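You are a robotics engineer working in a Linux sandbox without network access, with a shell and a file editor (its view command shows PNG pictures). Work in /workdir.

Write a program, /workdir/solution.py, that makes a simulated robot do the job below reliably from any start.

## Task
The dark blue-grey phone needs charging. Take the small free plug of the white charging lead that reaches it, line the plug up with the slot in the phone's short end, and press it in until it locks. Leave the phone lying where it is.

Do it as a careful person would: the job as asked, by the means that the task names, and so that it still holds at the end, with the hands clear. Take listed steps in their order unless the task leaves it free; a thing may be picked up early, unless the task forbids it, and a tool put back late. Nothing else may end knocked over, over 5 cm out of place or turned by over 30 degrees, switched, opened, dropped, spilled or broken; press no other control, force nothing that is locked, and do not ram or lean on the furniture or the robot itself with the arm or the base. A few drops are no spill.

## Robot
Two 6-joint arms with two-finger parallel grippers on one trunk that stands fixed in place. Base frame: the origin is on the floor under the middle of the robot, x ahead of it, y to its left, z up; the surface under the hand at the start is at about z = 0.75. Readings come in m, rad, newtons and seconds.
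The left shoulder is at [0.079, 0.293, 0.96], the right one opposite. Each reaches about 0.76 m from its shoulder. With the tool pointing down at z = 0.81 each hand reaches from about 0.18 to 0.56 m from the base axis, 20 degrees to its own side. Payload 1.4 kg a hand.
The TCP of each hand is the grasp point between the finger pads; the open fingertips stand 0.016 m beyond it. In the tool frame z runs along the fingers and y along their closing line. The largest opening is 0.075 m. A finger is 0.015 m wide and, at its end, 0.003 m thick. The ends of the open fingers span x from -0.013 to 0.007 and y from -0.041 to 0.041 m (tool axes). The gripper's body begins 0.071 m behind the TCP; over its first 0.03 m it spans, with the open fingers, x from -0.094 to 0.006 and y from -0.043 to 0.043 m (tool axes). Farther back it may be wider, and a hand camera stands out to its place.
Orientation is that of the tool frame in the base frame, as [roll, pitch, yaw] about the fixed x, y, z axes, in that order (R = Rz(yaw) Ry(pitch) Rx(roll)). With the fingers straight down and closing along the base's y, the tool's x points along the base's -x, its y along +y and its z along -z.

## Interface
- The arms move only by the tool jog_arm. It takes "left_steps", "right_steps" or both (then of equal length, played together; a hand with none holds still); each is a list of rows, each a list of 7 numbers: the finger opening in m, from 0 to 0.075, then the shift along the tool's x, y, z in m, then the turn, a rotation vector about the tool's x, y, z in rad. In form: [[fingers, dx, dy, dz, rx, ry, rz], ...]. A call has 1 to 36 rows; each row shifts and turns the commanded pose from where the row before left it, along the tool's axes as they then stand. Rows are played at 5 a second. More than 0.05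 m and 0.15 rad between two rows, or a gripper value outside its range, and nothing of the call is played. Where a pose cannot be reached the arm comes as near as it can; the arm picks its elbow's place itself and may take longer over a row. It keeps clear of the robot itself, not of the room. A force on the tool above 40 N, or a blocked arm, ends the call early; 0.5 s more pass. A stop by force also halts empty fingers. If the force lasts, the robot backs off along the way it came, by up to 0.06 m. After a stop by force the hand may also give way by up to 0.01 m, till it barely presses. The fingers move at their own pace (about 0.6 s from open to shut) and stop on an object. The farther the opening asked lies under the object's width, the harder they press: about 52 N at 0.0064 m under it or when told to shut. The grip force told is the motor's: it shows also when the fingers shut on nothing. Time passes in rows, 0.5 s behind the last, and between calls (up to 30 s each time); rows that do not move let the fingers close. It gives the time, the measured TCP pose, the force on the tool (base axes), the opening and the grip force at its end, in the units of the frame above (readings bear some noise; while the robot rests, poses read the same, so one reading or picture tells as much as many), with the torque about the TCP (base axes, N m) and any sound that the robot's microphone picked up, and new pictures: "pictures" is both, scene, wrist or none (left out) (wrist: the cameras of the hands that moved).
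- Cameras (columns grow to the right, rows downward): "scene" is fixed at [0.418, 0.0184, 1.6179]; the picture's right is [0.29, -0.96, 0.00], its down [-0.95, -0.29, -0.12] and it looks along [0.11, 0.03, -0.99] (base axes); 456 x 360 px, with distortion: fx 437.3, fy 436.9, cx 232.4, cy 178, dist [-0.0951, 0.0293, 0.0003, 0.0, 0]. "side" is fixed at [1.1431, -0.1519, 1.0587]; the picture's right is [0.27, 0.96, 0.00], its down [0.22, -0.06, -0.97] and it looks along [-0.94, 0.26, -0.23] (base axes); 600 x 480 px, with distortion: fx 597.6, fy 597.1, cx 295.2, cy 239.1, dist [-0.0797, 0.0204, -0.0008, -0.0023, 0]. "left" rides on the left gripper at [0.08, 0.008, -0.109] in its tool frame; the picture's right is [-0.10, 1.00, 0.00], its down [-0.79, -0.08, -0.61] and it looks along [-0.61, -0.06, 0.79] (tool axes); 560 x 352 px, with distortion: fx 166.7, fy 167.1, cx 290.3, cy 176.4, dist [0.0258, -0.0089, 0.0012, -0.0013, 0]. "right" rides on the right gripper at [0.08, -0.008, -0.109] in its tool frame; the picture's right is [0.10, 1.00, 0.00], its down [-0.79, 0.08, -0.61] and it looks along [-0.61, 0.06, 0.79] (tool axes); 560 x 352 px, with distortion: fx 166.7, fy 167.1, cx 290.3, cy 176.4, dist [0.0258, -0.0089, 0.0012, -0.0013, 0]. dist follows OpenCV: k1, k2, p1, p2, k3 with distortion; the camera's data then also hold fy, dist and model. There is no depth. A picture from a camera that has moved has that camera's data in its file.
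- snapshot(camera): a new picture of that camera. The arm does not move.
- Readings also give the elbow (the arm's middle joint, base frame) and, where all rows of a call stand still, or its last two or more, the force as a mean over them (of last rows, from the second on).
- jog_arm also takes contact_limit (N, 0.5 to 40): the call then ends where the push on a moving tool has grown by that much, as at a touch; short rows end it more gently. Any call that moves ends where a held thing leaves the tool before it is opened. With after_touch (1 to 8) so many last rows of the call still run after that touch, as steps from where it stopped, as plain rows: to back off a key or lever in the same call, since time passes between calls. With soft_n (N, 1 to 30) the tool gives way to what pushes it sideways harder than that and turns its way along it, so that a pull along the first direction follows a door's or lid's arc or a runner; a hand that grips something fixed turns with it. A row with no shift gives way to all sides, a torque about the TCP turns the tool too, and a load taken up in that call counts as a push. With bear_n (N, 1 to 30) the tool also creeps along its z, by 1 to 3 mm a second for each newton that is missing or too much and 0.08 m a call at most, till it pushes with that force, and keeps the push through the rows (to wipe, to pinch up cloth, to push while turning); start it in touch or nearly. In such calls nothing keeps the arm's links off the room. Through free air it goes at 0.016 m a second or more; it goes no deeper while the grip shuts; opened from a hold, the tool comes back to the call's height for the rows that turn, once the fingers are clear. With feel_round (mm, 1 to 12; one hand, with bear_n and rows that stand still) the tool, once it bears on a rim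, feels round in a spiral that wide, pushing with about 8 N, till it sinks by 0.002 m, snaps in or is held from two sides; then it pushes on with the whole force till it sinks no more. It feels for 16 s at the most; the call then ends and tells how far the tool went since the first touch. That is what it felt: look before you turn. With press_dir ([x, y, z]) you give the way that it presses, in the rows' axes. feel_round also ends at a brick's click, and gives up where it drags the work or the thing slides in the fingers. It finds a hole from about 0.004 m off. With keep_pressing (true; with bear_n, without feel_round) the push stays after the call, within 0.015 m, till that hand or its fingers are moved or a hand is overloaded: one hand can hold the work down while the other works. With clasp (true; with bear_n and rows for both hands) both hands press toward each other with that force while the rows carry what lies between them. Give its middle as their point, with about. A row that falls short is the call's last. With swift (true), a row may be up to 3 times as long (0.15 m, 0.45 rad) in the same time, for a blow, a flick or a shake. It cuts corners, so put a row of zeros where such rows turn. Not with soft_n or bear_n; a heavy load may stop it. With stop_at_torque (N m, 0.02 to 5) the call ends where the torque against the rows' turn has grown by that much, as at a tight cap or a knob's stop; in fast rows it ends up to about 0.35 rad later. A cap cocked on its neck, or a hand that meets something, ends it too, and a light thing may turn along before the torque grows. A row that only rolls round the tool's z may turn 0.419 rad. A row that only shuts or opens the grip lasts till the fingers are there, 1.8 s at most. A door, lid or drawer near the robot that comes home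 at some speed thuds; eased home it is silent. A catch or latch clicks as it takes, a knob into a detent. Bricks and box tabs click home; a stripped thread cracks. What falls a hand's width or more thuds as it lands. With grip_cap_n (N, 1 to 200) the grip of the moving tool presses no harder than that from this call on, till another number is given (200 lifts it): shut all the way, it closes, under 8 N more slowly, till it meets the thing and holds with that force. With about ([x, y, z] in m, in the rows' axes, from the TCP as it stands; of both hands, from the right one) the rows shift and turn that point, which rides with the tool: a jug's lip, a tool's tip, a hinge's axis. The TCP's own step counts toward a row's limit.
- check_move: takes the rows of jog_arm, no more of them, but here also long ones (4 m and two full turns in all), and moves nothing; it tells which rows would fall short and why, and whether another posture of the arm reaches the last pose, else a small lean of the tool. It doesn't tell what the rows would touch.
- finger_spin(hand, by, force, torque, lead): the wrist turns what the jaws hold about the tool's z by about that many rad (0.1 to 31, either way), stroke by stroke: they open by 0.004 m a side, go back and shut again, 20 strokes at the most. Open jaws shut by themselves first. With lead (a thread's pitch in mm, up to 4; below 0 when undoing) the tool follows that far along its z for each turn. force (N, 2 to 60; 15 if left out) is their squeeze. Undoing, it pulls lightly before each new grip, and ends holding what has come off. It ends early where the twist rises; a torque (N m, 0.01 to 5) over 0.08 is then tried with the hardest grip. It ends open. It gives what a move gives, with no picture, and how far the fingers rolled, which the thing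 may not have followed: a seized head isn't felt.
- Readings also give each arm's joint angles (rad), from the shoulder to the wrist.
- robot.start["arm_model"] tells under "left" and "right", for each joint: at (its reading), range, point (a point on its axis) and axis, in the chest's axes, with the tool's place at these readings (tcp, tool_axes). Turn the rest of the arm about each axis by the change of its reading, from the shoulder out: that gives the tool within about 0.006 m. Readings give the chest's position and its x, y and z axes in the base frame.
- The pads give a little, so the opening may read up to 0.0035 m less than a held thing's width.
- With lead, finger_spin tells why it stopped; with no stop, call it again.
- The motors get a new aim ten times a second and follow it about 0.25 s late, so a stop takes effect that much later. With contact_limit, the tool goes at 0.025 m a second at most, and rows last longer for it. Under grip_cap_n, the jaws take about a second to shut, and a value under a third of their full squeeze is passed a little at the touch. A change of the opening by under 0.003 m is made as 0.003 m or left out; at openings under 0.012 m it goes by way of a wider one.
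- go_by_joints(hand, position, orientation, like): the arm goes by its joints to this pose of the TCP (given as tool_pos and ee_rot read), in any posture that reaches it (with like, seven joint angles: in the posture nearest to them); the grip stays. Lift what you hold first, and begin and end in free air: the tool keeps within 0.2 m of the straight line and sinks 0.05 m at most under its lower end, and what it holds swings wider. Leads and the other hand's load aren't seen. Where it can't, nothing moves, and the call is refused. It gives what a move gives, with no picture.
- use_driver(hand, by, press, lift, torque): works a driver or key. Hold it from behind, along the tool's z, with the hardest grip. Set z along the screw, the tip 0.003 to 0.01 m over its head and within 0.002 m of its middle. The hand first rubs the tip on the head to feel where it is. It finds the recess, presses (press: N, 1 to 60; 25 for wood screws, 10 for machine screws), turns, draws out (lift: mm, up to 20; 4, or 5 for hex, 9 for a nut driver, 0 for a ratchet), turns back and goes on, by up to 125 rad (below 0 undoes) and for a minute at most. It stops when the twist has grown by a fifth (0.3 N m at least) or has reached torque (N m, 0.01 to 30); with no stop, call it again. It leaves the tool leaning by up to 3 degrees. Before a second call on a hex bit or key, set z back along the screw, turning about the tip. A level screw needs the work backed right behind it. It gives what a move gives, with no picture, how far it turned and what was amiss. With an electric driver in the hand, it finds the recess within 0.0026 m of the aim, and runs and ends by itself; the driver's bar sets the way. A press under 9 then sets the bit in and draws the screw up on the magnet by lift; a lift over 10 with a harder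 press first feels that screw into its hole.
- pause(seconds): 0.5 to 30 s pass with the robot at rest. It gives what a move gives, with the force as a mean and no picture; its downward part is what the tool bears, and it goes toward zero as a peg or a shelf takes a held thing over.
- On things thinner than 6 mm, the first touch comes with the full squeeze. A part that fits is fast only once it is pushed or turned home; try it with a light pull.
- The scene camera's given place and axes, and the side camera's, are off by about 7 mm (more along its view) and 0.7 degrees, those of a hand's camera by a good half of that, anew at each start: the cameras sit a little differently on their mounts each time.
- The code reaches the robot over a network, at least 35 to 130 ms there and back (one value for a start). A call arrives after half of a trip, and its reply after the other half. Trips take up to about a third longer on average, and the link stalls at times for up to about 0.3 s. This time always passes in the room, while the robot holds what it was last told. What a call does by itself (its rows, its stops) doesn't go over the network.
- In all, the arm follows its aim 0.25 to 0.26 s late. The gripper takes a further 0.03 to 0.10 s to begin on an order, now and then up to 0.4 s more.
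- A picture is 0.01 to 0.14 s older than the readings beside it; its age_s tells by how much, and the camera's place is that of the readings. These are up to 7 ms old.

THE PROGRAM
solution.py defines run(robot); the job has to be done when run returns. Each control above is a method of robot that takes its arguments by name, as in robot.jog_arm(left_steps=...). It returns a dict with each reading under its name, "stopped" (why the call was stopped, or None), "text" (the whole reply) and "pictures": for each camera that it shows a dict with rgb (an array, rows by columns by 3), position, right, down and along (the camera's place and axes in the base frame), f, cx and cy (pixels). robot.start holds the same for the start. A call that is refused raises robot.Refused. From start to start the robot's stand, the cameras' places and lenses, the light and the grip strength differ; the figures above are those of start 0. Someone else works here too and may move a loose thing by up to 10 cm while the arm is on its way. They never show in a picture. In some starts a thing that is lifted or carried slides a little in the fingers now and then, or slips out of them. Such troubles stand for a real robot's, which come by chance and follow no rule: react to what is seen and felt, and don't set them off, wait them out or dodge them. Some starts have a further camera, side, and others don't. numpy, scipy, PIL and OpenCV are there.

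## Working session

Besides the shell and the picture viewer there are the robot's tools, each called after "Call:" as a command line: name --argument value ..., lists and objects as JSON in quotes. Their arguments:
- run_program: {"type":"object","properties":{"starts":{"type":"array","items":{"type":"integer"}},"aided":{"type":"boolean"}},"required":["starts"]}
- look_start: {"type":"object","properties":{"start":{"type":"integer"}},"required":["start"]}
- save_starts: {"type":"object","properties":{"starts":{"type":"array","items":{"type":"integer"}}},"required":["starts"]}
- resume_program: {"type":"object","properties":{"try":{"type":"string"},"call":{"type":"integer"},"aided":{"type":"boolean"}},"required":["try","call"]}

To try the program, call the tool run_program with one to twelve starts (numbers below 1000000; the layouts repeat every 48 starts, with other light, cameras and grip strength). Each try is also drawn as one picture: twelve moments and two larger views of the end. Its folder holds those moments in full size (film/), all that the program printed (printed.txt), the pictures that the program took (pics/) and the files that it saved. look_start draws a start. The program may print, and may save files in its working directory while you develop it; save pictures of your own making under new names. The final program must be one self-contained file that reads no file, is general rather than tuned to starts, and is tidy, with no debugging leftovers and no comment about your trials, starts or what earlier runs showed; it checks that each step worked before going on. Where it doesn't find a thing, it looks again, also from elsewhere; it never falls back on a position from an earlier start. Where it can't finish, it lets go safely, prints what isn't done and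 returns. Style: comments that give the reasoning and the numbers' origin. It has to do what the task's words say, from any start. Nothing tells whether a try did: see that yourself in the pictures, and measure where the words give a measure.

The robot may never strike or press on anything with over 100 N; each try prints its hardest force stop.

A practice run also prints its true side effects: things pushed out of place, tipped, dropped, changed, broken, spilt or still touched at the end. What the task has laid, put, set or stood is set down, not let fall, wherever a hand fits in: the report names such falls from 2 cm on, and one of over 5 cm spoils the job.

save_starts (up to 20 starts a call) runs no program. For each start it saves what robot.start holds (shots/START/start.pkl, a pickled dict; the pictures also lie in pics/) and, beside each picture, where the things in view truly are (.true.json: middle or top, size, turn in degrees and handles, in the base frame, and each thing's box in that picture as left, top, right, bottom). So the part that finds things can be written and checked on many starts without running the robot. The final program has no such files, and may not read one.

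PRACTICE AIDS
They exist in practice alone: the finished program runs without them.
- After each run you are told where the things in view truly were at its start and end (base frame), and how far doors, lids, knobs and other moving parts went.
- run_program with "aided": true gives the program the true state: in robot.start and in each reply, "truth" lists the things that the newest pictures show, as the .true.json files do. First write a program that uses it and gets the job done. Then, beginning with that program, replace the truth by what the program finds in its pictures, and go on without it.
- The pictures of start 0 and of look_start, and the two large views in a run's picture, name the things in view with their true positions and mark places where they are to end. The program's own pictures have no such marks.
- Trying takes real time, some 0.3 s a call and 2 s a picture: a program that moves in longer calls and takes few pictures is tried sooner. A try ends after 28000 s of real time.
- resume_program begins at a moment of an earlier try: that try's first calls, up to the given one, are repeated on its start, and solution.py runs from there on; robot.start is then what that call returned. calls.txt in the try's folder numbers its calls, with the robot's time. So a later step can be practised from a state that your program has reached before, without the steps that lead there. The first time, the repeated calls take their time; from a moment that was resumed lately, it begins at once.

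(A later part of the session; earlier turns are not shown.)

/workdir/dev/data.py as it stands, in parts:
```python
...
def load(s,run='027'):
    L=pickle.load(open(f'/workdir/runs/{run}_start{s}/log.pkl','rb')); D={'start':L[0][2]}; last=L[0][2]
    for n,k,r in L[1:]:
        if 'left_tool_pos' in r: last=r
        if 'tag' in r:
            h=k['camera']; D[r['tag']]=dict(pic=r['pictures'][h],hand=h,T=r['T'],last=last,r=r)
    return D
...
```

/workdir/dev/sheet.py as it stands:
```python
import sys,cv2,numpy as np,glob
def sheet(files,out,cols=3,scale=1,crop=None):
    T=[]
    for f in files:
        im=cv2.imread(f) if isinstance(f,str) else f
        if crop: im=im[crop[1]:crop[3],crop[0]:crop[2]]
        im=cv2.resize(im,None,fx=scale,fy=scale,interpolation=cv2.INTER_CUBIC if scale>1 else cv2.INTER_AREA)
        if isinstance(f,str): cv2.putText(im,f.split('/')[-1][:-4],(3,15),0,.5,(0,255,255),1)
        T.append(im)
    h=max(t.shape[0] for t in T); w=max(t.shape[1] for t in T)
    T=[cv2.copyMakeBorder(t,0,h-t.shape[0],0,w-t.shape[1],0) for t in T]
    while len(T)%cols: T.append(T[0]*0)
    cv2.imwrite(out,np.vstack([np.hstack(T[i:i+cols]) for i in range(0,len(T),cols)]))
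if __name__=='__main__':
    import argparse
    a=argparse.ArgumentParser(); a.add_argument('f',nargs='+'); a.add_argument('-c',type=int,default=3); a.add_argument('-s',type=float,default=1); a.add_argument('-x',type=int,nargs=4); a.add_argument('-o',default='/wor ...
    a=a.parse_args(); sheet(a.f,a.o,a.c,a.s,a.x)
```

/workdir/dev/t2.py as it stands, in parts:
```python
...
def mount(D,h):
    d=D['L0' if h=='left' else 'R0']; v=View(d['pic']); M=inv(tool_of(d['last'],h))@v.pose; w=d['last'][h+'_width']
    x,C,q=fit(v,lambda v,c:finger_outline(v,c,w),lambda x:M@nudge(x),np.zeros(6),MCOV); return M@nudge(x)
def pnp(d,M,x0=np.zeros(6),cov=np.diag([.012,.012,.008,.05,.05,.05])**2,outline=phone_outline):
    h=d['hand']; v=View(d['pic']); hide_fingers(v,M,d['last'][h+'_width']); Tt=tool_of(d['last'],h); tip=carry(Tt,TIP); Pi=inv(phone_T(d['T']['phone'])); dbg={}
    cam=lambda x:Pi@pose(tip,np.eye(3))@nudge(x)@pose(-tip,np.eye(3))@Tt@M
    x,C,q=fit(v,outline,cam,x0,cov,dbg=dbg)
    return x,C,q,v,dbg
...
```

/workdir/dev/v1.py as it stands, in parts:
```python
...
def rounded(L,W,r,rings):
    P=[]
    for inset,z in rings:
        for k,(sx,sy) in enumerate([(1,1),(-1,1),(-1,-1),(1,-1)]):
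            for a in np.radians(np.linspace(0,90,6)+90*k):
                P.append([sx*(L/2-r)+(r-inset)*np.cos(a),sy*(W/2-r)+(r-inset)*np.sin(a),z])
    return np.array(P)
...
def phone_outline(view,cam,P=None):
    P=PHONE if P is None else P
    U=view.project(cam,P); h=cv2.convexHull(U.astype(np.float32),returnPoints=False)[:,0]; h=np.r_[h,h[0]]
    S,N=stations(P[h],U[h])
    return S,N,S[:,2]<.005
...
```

View /workdir/view/b.png

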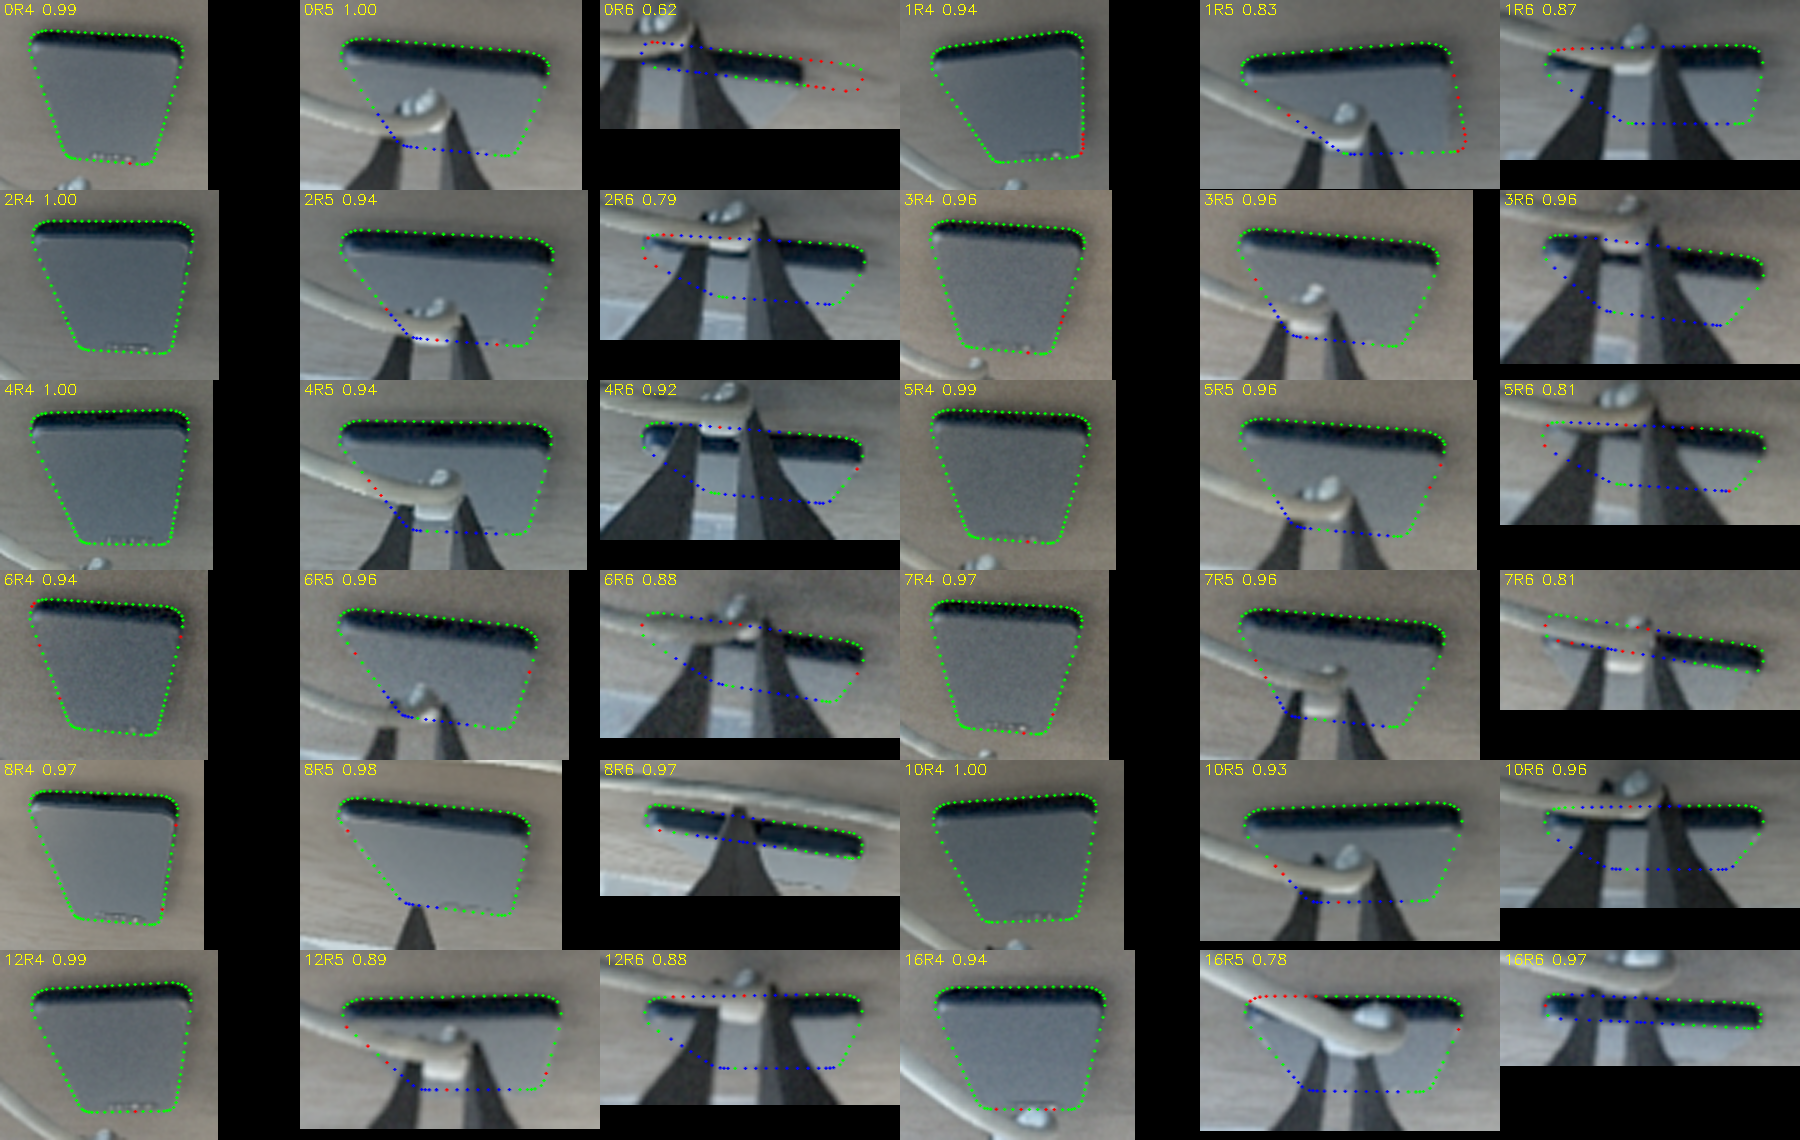

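View /workdir/view/a.png

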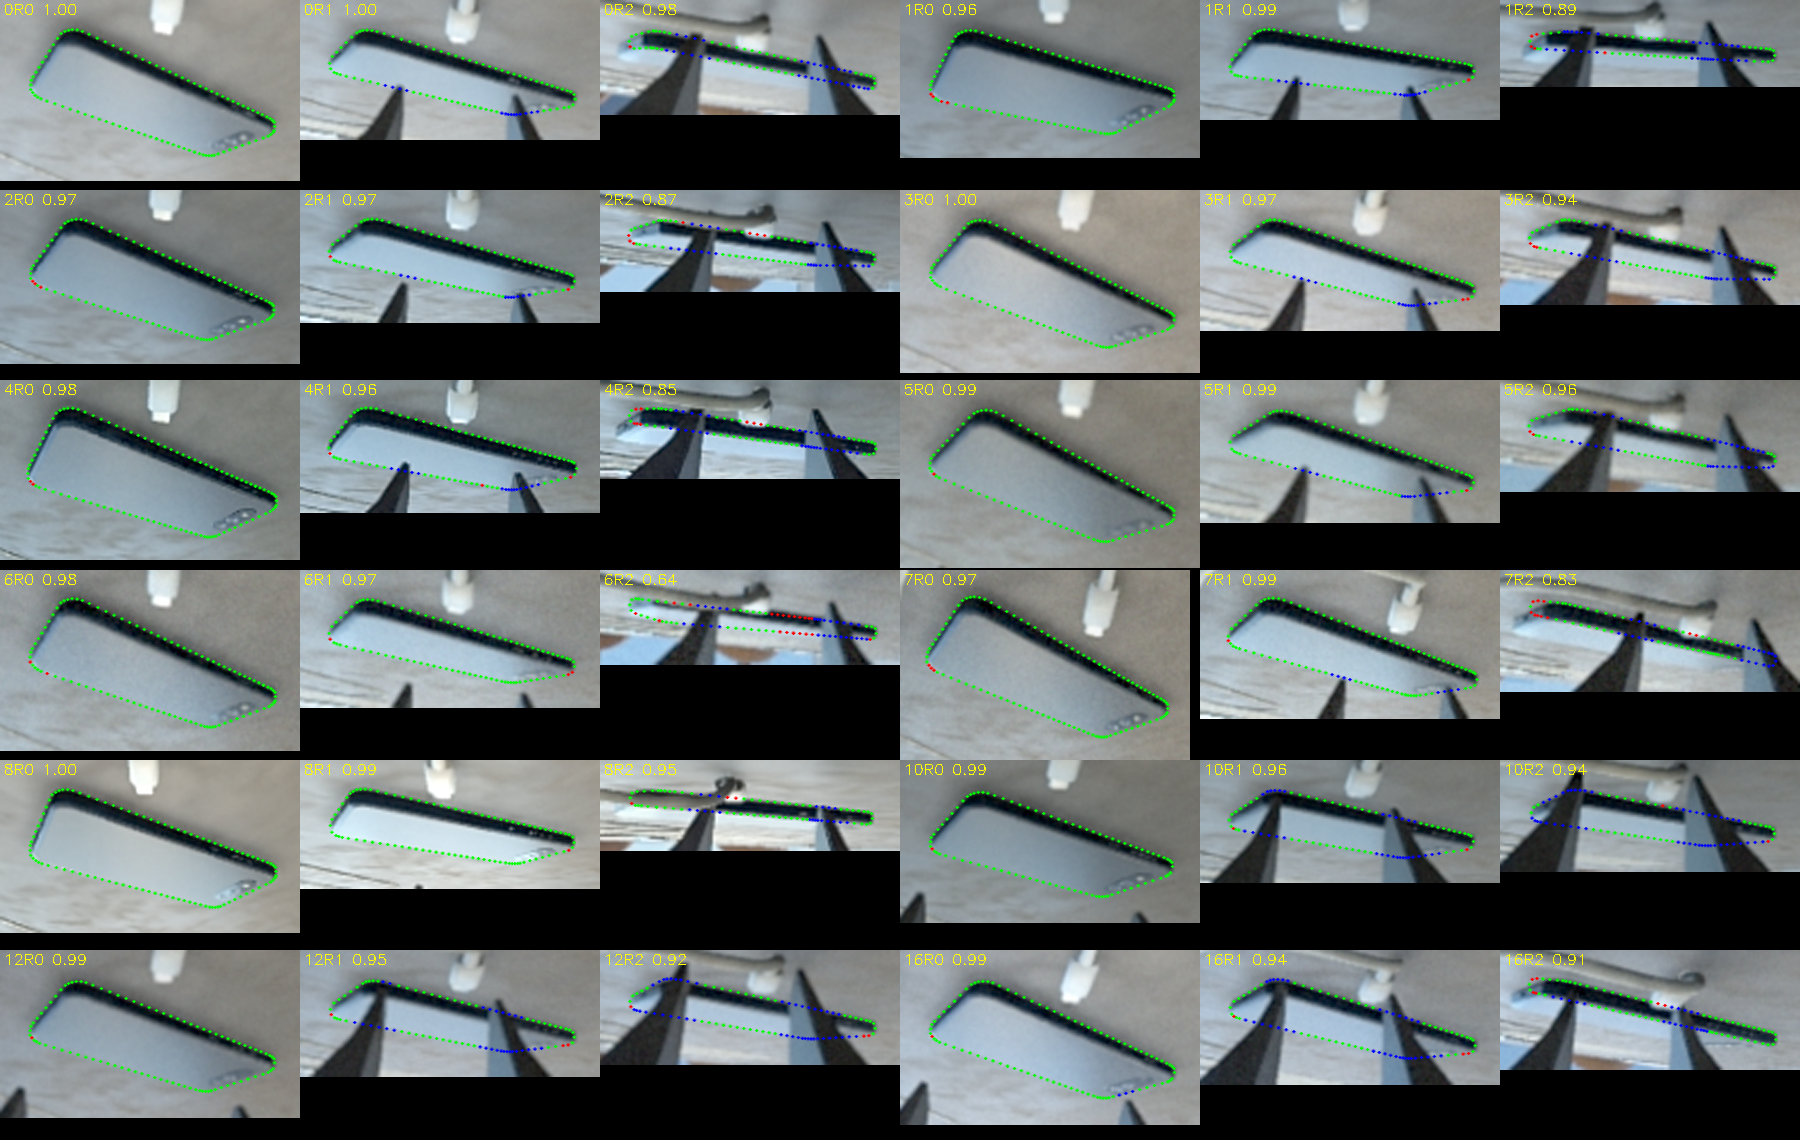

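```bash
cd /workdir/dev; cat > t3.py <<'E'
from t2 import *
items=[]
for s in (0,1,3,4,5,8,10):
    D=load(s); M={h:mount(D,h) for h in('left','right')}
    for t in ('L2','L4','L5','L6','R0','R1','R4'):
        d=D[t]; x,C,q,v,dbg=pnp(d,M[d['hand']]); items.append((s,t,d,M[d['hand']],x))
def shape(p): return rounded(.146+p[6]/1e3,.072,p[0]/1e3,[(p[1]/1e3,0.0002),(0,p[2]/1e3),(0,(p[3]-p[4])/1e3),(p[5]/1e3,p[3]/1e3)])
def cost(p,verbose=False):
    P=shape(p); c=[]; X={}
    for s,t,d,M,x in items:
        x,C,q,v,dbg=pnp(d,M,x,np.diag([.003,.003,.003,.02,.02,.02])**2,lambda v,c:phone_outline(v,c,P)); r=dbg['r'][dbg['seen']&(dbg['top']>.08)]; c.append(np.mean(np.minimum(r**2,1)))
        X.setdefault(t,[]).append(x)
    X={t:np.mean(X[t],0)*[1e3,1e3,1e3,57.3,57.3,57.3] for t in X}
    print(np.round(p,2),round(np.mean(c),4),'L5-L4',(X['L5']-X['L4']).round(1),'L6-L4',(X['L6']-X['L4']).round(1),'R1-R0',(X['R1']-X['R0']).round(1),flush=True)
    return np.mean(c)
p=np.array([9.5,1.8,2,8.5,2,2,0]); best=cost(p)
for rnd in range(2):
  for i,st in enumerate([1,.6,.6,.4,.6,.6,.6]):
    for sg in(1,-1):
        moved=False
        while True:
            q=p.copy(); q[i]+=sg*st/(1+rnd)
            if q[:6].min()<.2: break
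            c=cost(q)
            if c<best-.0003: best=c;p=q;moved=True
            else: break
        if moved: break
print('best',p,best)
E
time python3 t3.py > /tmp/t3.txt; head -1 /tmp/t3.txt; sort -t']' -k2 -n /tmp/t3.txt | head -8; tail -1 /tmp/t3.txt
```

```text
[9.5 1.8 2.  8.5 2.  2.  0. ] 0.0921 L5-L4 [-0.1  0.5  0.9  0.2 -0.  -0. ] L6-L4 [-0.2  0.5  0.8  0.2 -0.1  0. ] R1-R0 [-1.6  1.5  0.3 -0.3 -0.3 -0.4]
[10.5  0.6  1.4  8.5  2.   2.   1.2] 0.0746 L5-L4 [-0.1 -0.4  0.9  0.3 -0.  -0. ] L6-L4 [-0.2 -0.6  1.   0.4 -0.1  0. ] R1-R0 [-1.1  1.1  0.4 -0.4 -0.2 -0.2]
[10.5  0.6  1.4  8.5  2.   2.3  0.6] 0.0747 L5-L4 [-0.1 -0.3  0.9  0.3 -0.1 -0. ] L6-L4 [-0.2 -0.4  0.9  0.3 -0.1  0. ] R1-R0 [-1.1  1.   0.6 -0.3 -0.1 -0.2]
[10.5  0.6  1.4  8.5  2.3  2.   0.6] 0.0747 L5-L4 [-0.1 -0.4  1.   0.3 -0.1 -0. ] L6-L4 [-0.2 -0.5  1.1  0.4 -0.1  0. ] R1-R0 [-1.   1.1  0.6 -0.3 -0.1 -0.2]
best [10.5  0.6  1.4  8.5  2.   2.   0.6] 0.07477253019682682
[10.5  0.6  1.4  8.5  2.   2.   0.6] 0.0748 L5-L4 [-0.1 -0.3  0.9  0.3 -0.1 -0. ] L6-L4 [-0.2 -0.5  1.   0.3 -0.1  0. ] R1-R0 [-0.9  1.1  0.5 -0.3 -0.1 -0.2]
[10.5  0.6  1.4  8.7  2.   2.   0.6] 0.0748 L5-L4 [-0.2 -0.4  0.9  0.3 -0.1 -0. ] L6-L4 [-0.2 -0.5  0.9  0.3 -0.1  0. ] R1-R0 [-0.9  1.1  0.5 -0.3 -0.1 -0.2]
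[10.5  0.6  1.4  8.5  2.   2.   0.9] 0.0749 L5-L4 [-0.1 -0.4  0.9  0.3 -0.  -0. ] L6-L4 [-0.2 -0.5  1.   0.4 -0.1  0. ] R1-R0 [-1.   1.1  0.5 -0.3 -0.1 -0.2]
[10.5  0.6  1.7  8.5  2.   2.   0.6] 0.0749 L5-L4 [-0.1 -0.3  0.9  0.3 -0.  -0. ] L6-L4 [-0.2 -0.5  1.   0.3 -0.1  0. ] R1-R0 [-0.9  1.   0.6 -0.3 -0.1 -0.2]
best [10.5  0.6  1.4  8.5  2.   2.   0.6] 0.07477253019682682
real	1m43.989s
user	1m36.463s
sys	0m10.972s
```

```bash
cd /workdir; ls; ls dev src runs | head -120
```

```text
dev
pics
runs
shots
solution.py
src
start0
view
dev:
cmdof.py
data.py
e1.py
e10.py
e11.py
e12.py
e13.py
e14.py
e15.py
e16.py
e17.py
e18.py
e19.py
e2.py
e20.py
e21.py
e22.py
e3.py
e4.py
e5.py
e6.py
e7.py
e8.py
e9.py
fing.pkl
fing.py
fing2.py
kin.py
lib0.py
lib1.py
lst.py
mont.py
plot.py
reach.py
reach2.py
sheet.py
st.py
stiff.py
stiff2.py
stops.py
t1.py
t2.py
t3.py
v1.py
viz.py

runs:
004_start9
005_start9
006_start9
007_start9
008_start9
009_start9
010_start9
011_start9
012_start9
013_start9
014_start9
015_start9
016_start9
017_start9
018_start9
019_start9
020_start9
021_start9
022_start9
023_start9
024_start9
025_start9
026_start9
027_start0
027_start1
027_start10
027_start12
027_start16
027_start2
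027_start3
027_start4
027_start5
027_start6
027_start7
027_start8

src:
```

```bash
cd /workdir; cat dev/lib1.py; cat dev/data.py
```

```text
import numpy as np, pickle, cv2, time
from scipy.spatial.transform import Rotation as Ro
np.set_printoptions(precision=4,suppress=True,linewidth=200)
K=np.array([80,80,80,10,10,10.]); TIP=np.array([.005,0,.016])
def tool(head,lean,roll=0):
    R0=np.diag([-1.,1,-1])
    return (Ro.from_euler('z',head,degrees=True)*Ro.from_euler('x',roll,degrees=True)*Ro.from_euler('y',-lean,degrees=True)).as_matrix()@R0
def rv(R): return Ro.from_matrix(R).as_rotvec()
def rot(v): return cv2.Rodrigues(np.asarray(v,float))[0]
class Arm:
    def __init__(s, start, hand):
        m=start['arm_model'][hand]
        C=np.array(start['chest axes']).T; c=np.array(start['chest position'])
        C=np.eye(3); c=np.array([0,0,.96])
        k=[i for i in range(7) if np.linalg.norm(m['axis'][i])>.5]
        s.k=k
        s.at=np.array(m['at'])[k]; s.rng=np.array(m['range'])[k]
        s.pt=np.array(m['point'])[k]@C.T+c; s.ax=np.array(m['axis'])[k]@C.T
        s.ax/=np.linalg.norm(s.ax,axis=1)[:,None]
        s.p=C@np.array(m['tcp'])+c; s.R=Ro.from_matrix(C@np.array(m['tool_axes']).T).as_matrix()
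    def fk(s,q,off=None):
        R=np.eye(3); t=np.zeros(3); P=[];A=[]
        for a,p,d in zip(s.ax,s.pt,np.asarray(q)-s.at):
            P.append(R@p+t);A.append(R@a)
            Q=rot(a*d)
            t=t+R@(p-Q@p); R=R@Q
        p,R=R@s.p+t,R@s.R
        if off is None: return p,R
        A=np.array(A); p=p+R@off
        return p,R,np.r_[np.cross(A,p-np.array(P)).T,A.T]
    def ik(s,p,R,q):
        q=np.array(q,float)
        for i in range(60):
            a,B,J=s.fk(q,np.zeros(3)); e=np.r_[p-a,rv(R@B.T)]
            if np.abs(e).max()<1e-6: break
            d=np.linalg.solve(J.T@J+1e-6*np.eye(6),J.T@e); q=q+d*min(1,.3/np.abs(d).max()); q[2]=max(q[2],.26)
        return q
class Bot:
    def __init__(s,robot,cmd=None):
        s.r=robot; s.last=robot.start; s.log=[('start',None,robot.start)]
        s.cmd=cmd or {h:s.pose(h) for h in ('left','right')}
        s.arm={h:Arm(robot.start,h) for h in s.cmd}
        s.w={h:robot.start[h+'_width'] if robot.start[h+'_grip_force']<10 else 0. for h in ('left','right')}
    def pose(s,h):
        return np.array(s.last[h+'_tool_pos']),Ro.from_euler('xyz',s.last[h+'_ee_rot']).as_matrix()
    def qr(s,h): return np.array(s.last[h+'_joint angles'])[s.arm[h].k]
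    def q(s,h): return s.arm[h].ik(*s.pose(h),s.qr(h))
    def qc(s,h): return s.arm[h].ik(*s.cmd[h],s.qr(h))
    def call(s,name,**k):
        r=getattr(s.r,name)(**k); r['cmd']=dict(s.cmd); r['w']=dict(s.w); s.log.append((name,k,r))
        if 'left_tool_pos' in r: s.last=r
        return r
    def play(s,h,poses,w=None,quiet=False,**k):
        if w is not None: s.w[h]=w
        rows=[]; p0,R0=s.cmd[h]
        for p,R in poses:
            rows.append([float(x) for x in (s.w[h],*(R0.T@(p-p0)),*rv(R0.T@R))]); p0,R0=p,R
        s.cmd[h]=(p0,R0)
        r=s.call('jog_arm',**{h+'_steps':rows},**k)
        if not quiet: s.rep(h)
        if r['stopped']: print('   STOP',r['stopped'])
        for l in r['text'].split('\n'):
            if not l.startswith(('left_','right_','chest','t:','left joints','right joints','stop')): print('   TXT',l)
        return r
    def move(s,h,p,R,w=None,v=.03,hold=0,**k):
        p0,R0=s.cmd[h]; d=rv(R0.T@R); p=np.array(p,float)
        n=max(1,int(np.ceil(np.linalg.norm(p-p0)/v)),int(np.ceil(np.linalg.norm(d)/.12)))
        return s.play(h,[(p0+(p-p0)*i/n,R0@rot(d*i/n)) for i in range(1,n+1)]+[(p,R)]*hold,w,**k)
    def jmove(s,h,q,n=1,hold=0,**k):
        q0=s.qc(h); n=max(n,s.need(h,q))
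        return s.play(h,[s.arm[h].fk(q0+(q-q0)*i/n) for i in list(range(1,n+1))+[n]*hold],**k)
    def need(s,h,q):
        p,R=s.arm[h].fk(q); p0,R0=s.cmd[h]
        return int(np.ceil(max(np.linalg.norm(p-p0)/.04,np.linalg.norm(rv(R0.T@R))/.12)))
    def ff(s,h,q,F,off=TIP):
        return q+s.arm[h].fk(q,off)[2][:3].T@F/K
    def rep(s,h):
        p,R=s.pose(h); r=s.last
        print(len(s.log)-1,h[0],'t',r['t'],'p',p,'e',((p-s.cmd[h][0])*1e3).round(1),'rot',r[h+'_ee_rot'],'dq',((s.q(h)-s.qc(h))*1e3).round(0),'F',r[h+'_wrist_force'],'w',r[h+'_width'])
    def save(s): pickle.dump(s.log,open('log.pkl','wb'))
def truth(r,name):
    for t in r.get('truth',[]):
        if t['name']==name: return t
def tcp(tip,R): return np.array(tip)-R@TIP
def tp(r):
    for n in ('phone lead plug','phone'):
        t=truth(r,n)
        if t: print('     ',n[-5:],t['centre'],t.get('yaw'),t.get('tilt'),t.get('foot_top_z'),end='')
    print()
def extra(r):
    print('   TXT',[l for l in r['text'].split('\n') if not l.startswith(('left','right','chest','t:'))],[k for k in r if not k.startswith(('left','right','chest'))])
PLAY=np.array([.004,.014,.004,.003,.007,.004])
def settle(b,h,p,R,off=TIP,tol=(.0005,.001,.0005),rtol=.012,n=25,verbose=False):
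    A=b.arm[h]
    for i in range(n):
        q=b.q(h); qc=b.qc(h); a,B,J=A.fk(q,off); e=np.r_[p-a,rv(R@B.T)]
        if verbose: print('    ',i,(e*1e3).round(1),((q-qc)*1e3).round(0))
        if np.all(np.abs(e[:3])<tol) and np.abs(e[3:]).max()<rtol: break
        d=np.linalg.solve(J,e)
        if abs(d[1])<.008:
            W=np.r_[1,1,1,.06,.06,.06]; use=[0,2,3,4,5]
            d=np.zeros(6); d[use]=np.linalg.lstsq(J[:,use]*W[:,None],e*W,rcond=None)[0]
            new=qc+.8*d; new[1]=q[1]+np.clip(qc[1]-q[1],-.006,.006)
        else:
            new=qc+.8*d
            s=np.sign(d[1]); new[1]=s*max(s*new[1],s*(q[1]+d[1])+PLAY[1])
        b.jmove(h,new,1,quiet=True)
    print('  settled',i,(e*1e3).round(1))
def both(b,ql,qr,n=1,hold=0,**k):
    rows={}; n=max(n,b.need('left',ql),b.need('right',qr))
    for h,q in (('left',ql),('right',qr)):
        q0=b.qc(h); p0,R0=b.cmd[h]; rr=[]
        for i in list(range(1,n+1))+[n]*hold:
            p,R=b.arm[h].fk(q0+(q-q0)*i/n)
            rr.append([float(x) for x in (b.w[h],*(R0.T@(p-p0)),*rv(R0.T@R))]); p0,R0=p,R
        b.cmd[h]=(p0,R0); rows[h+'_steps']=rr
    r=b.call('jog_arm',**rows,**k)
    if r['stopped']: print('   STOP',r['stopped'])
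    for l in r['text'].split('\n'):
        if not l.startswith(('left_','right_','chest','t:','left joints','right joints','stop')): print('   TXT',l)
    return r
def duo(b,QL,QR,**k):
    rows={}
    for h,Q in (('left',QL),('right',QR)):
        p0,R0=b.cmd[h]; rr=[]
        for q in Q:
            p,R=b.arm[h].fk(q)
            rr.append([float(x) for x in (b.w[h],*(R0.T@(p-p0)),*rv(R0.T@R))]); p0,R0=p,R
        b.cmd[h]=(p0,R0); rows[h+'_steps']=rr
    r=b.call('jog_arm',**rows,**k)
    if r['stopped']: print('   STOP',r['stopped'])
    for l in r['text'].split('\n'):
        if not l.startswith(('left_','right_','chest','t:','left joints','right joints','stop')): print('   TXT',l)
    return r
def rel(r):
    a,p=truth(r,'phone lead plug'),truth(r,'phone')
    y=np.radians(a['yaw']+90); t=np.radians(a['tilt']-90); tip=np.array(a['centre'])+.0165*np.array([np.cos(y)*np.cos(t),np.sin(y)*np.cos(t),np.sin(t)])
    y=np.radians(p['yaw']+180); Rp=rot([0,0,y]); d=Rp.T@(tip-np.array([*p['centre'][:2],.75]))+[0,.073,0]
    return f"tip {(d*1e3).round(1)} yaw {a['yaw']} tilt {a['tilt']} ft {a['foot_top_z']} ph {p['centre']} {p['yaw']}"
def mouth_of(r):
    p=truth(r,'phone'); y=np.radians(p['yaw']+180)
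    return np.array([*p['centre'][:2],.7542])+rot([0,0,y])@[0,-.073,0],np.degrees(y)
import pickle,glob,numpy as np,cv2,sys
from scipy.spatial.transform import Rotation as Ro
sys.path.insert(0,'/workdir/dev')
from sheet import sheet
np.set_printoptions(precision=4,suppress=True,linewidth=220)
STARTS=[0,1,2,3,4,5,6,7,8,10,12,16]
def load(s,run='027'):
    L=pickle.load(open(f'/workdir/runs/{run}_start{s}/log.pkl','rb')); D={'start':L[0][2]}; last=L[0][2]
    for n,k,r in L[1:]:
        if 'left_tool_pos' in r: last=r
        if 'tag' in r:
            h=k['camera']; D[r['tag']]=dict(pic=r['pictures'][h],hand=h,T=r['T'],last=last,r=r)
    return D
def show(rgb,crop=None,s=1,gam=.6,txt=None):
    im=rgb[...,::-1]
    if crop: im=im[max(crop[1],0):crop[3],max(crop[0],0):crop[2]]
    im=cv2.resize((255*(im/255.)**gam).astype(np.uint8),None,fx=s,fy=s,interpolation=cv2.INTER_CUBIC if s>=1 else cv2.INTER_AREA)
    if txt: cv2.putText(im,txt,(3,14),0,.5,(0,255,255),1)
    return im
```

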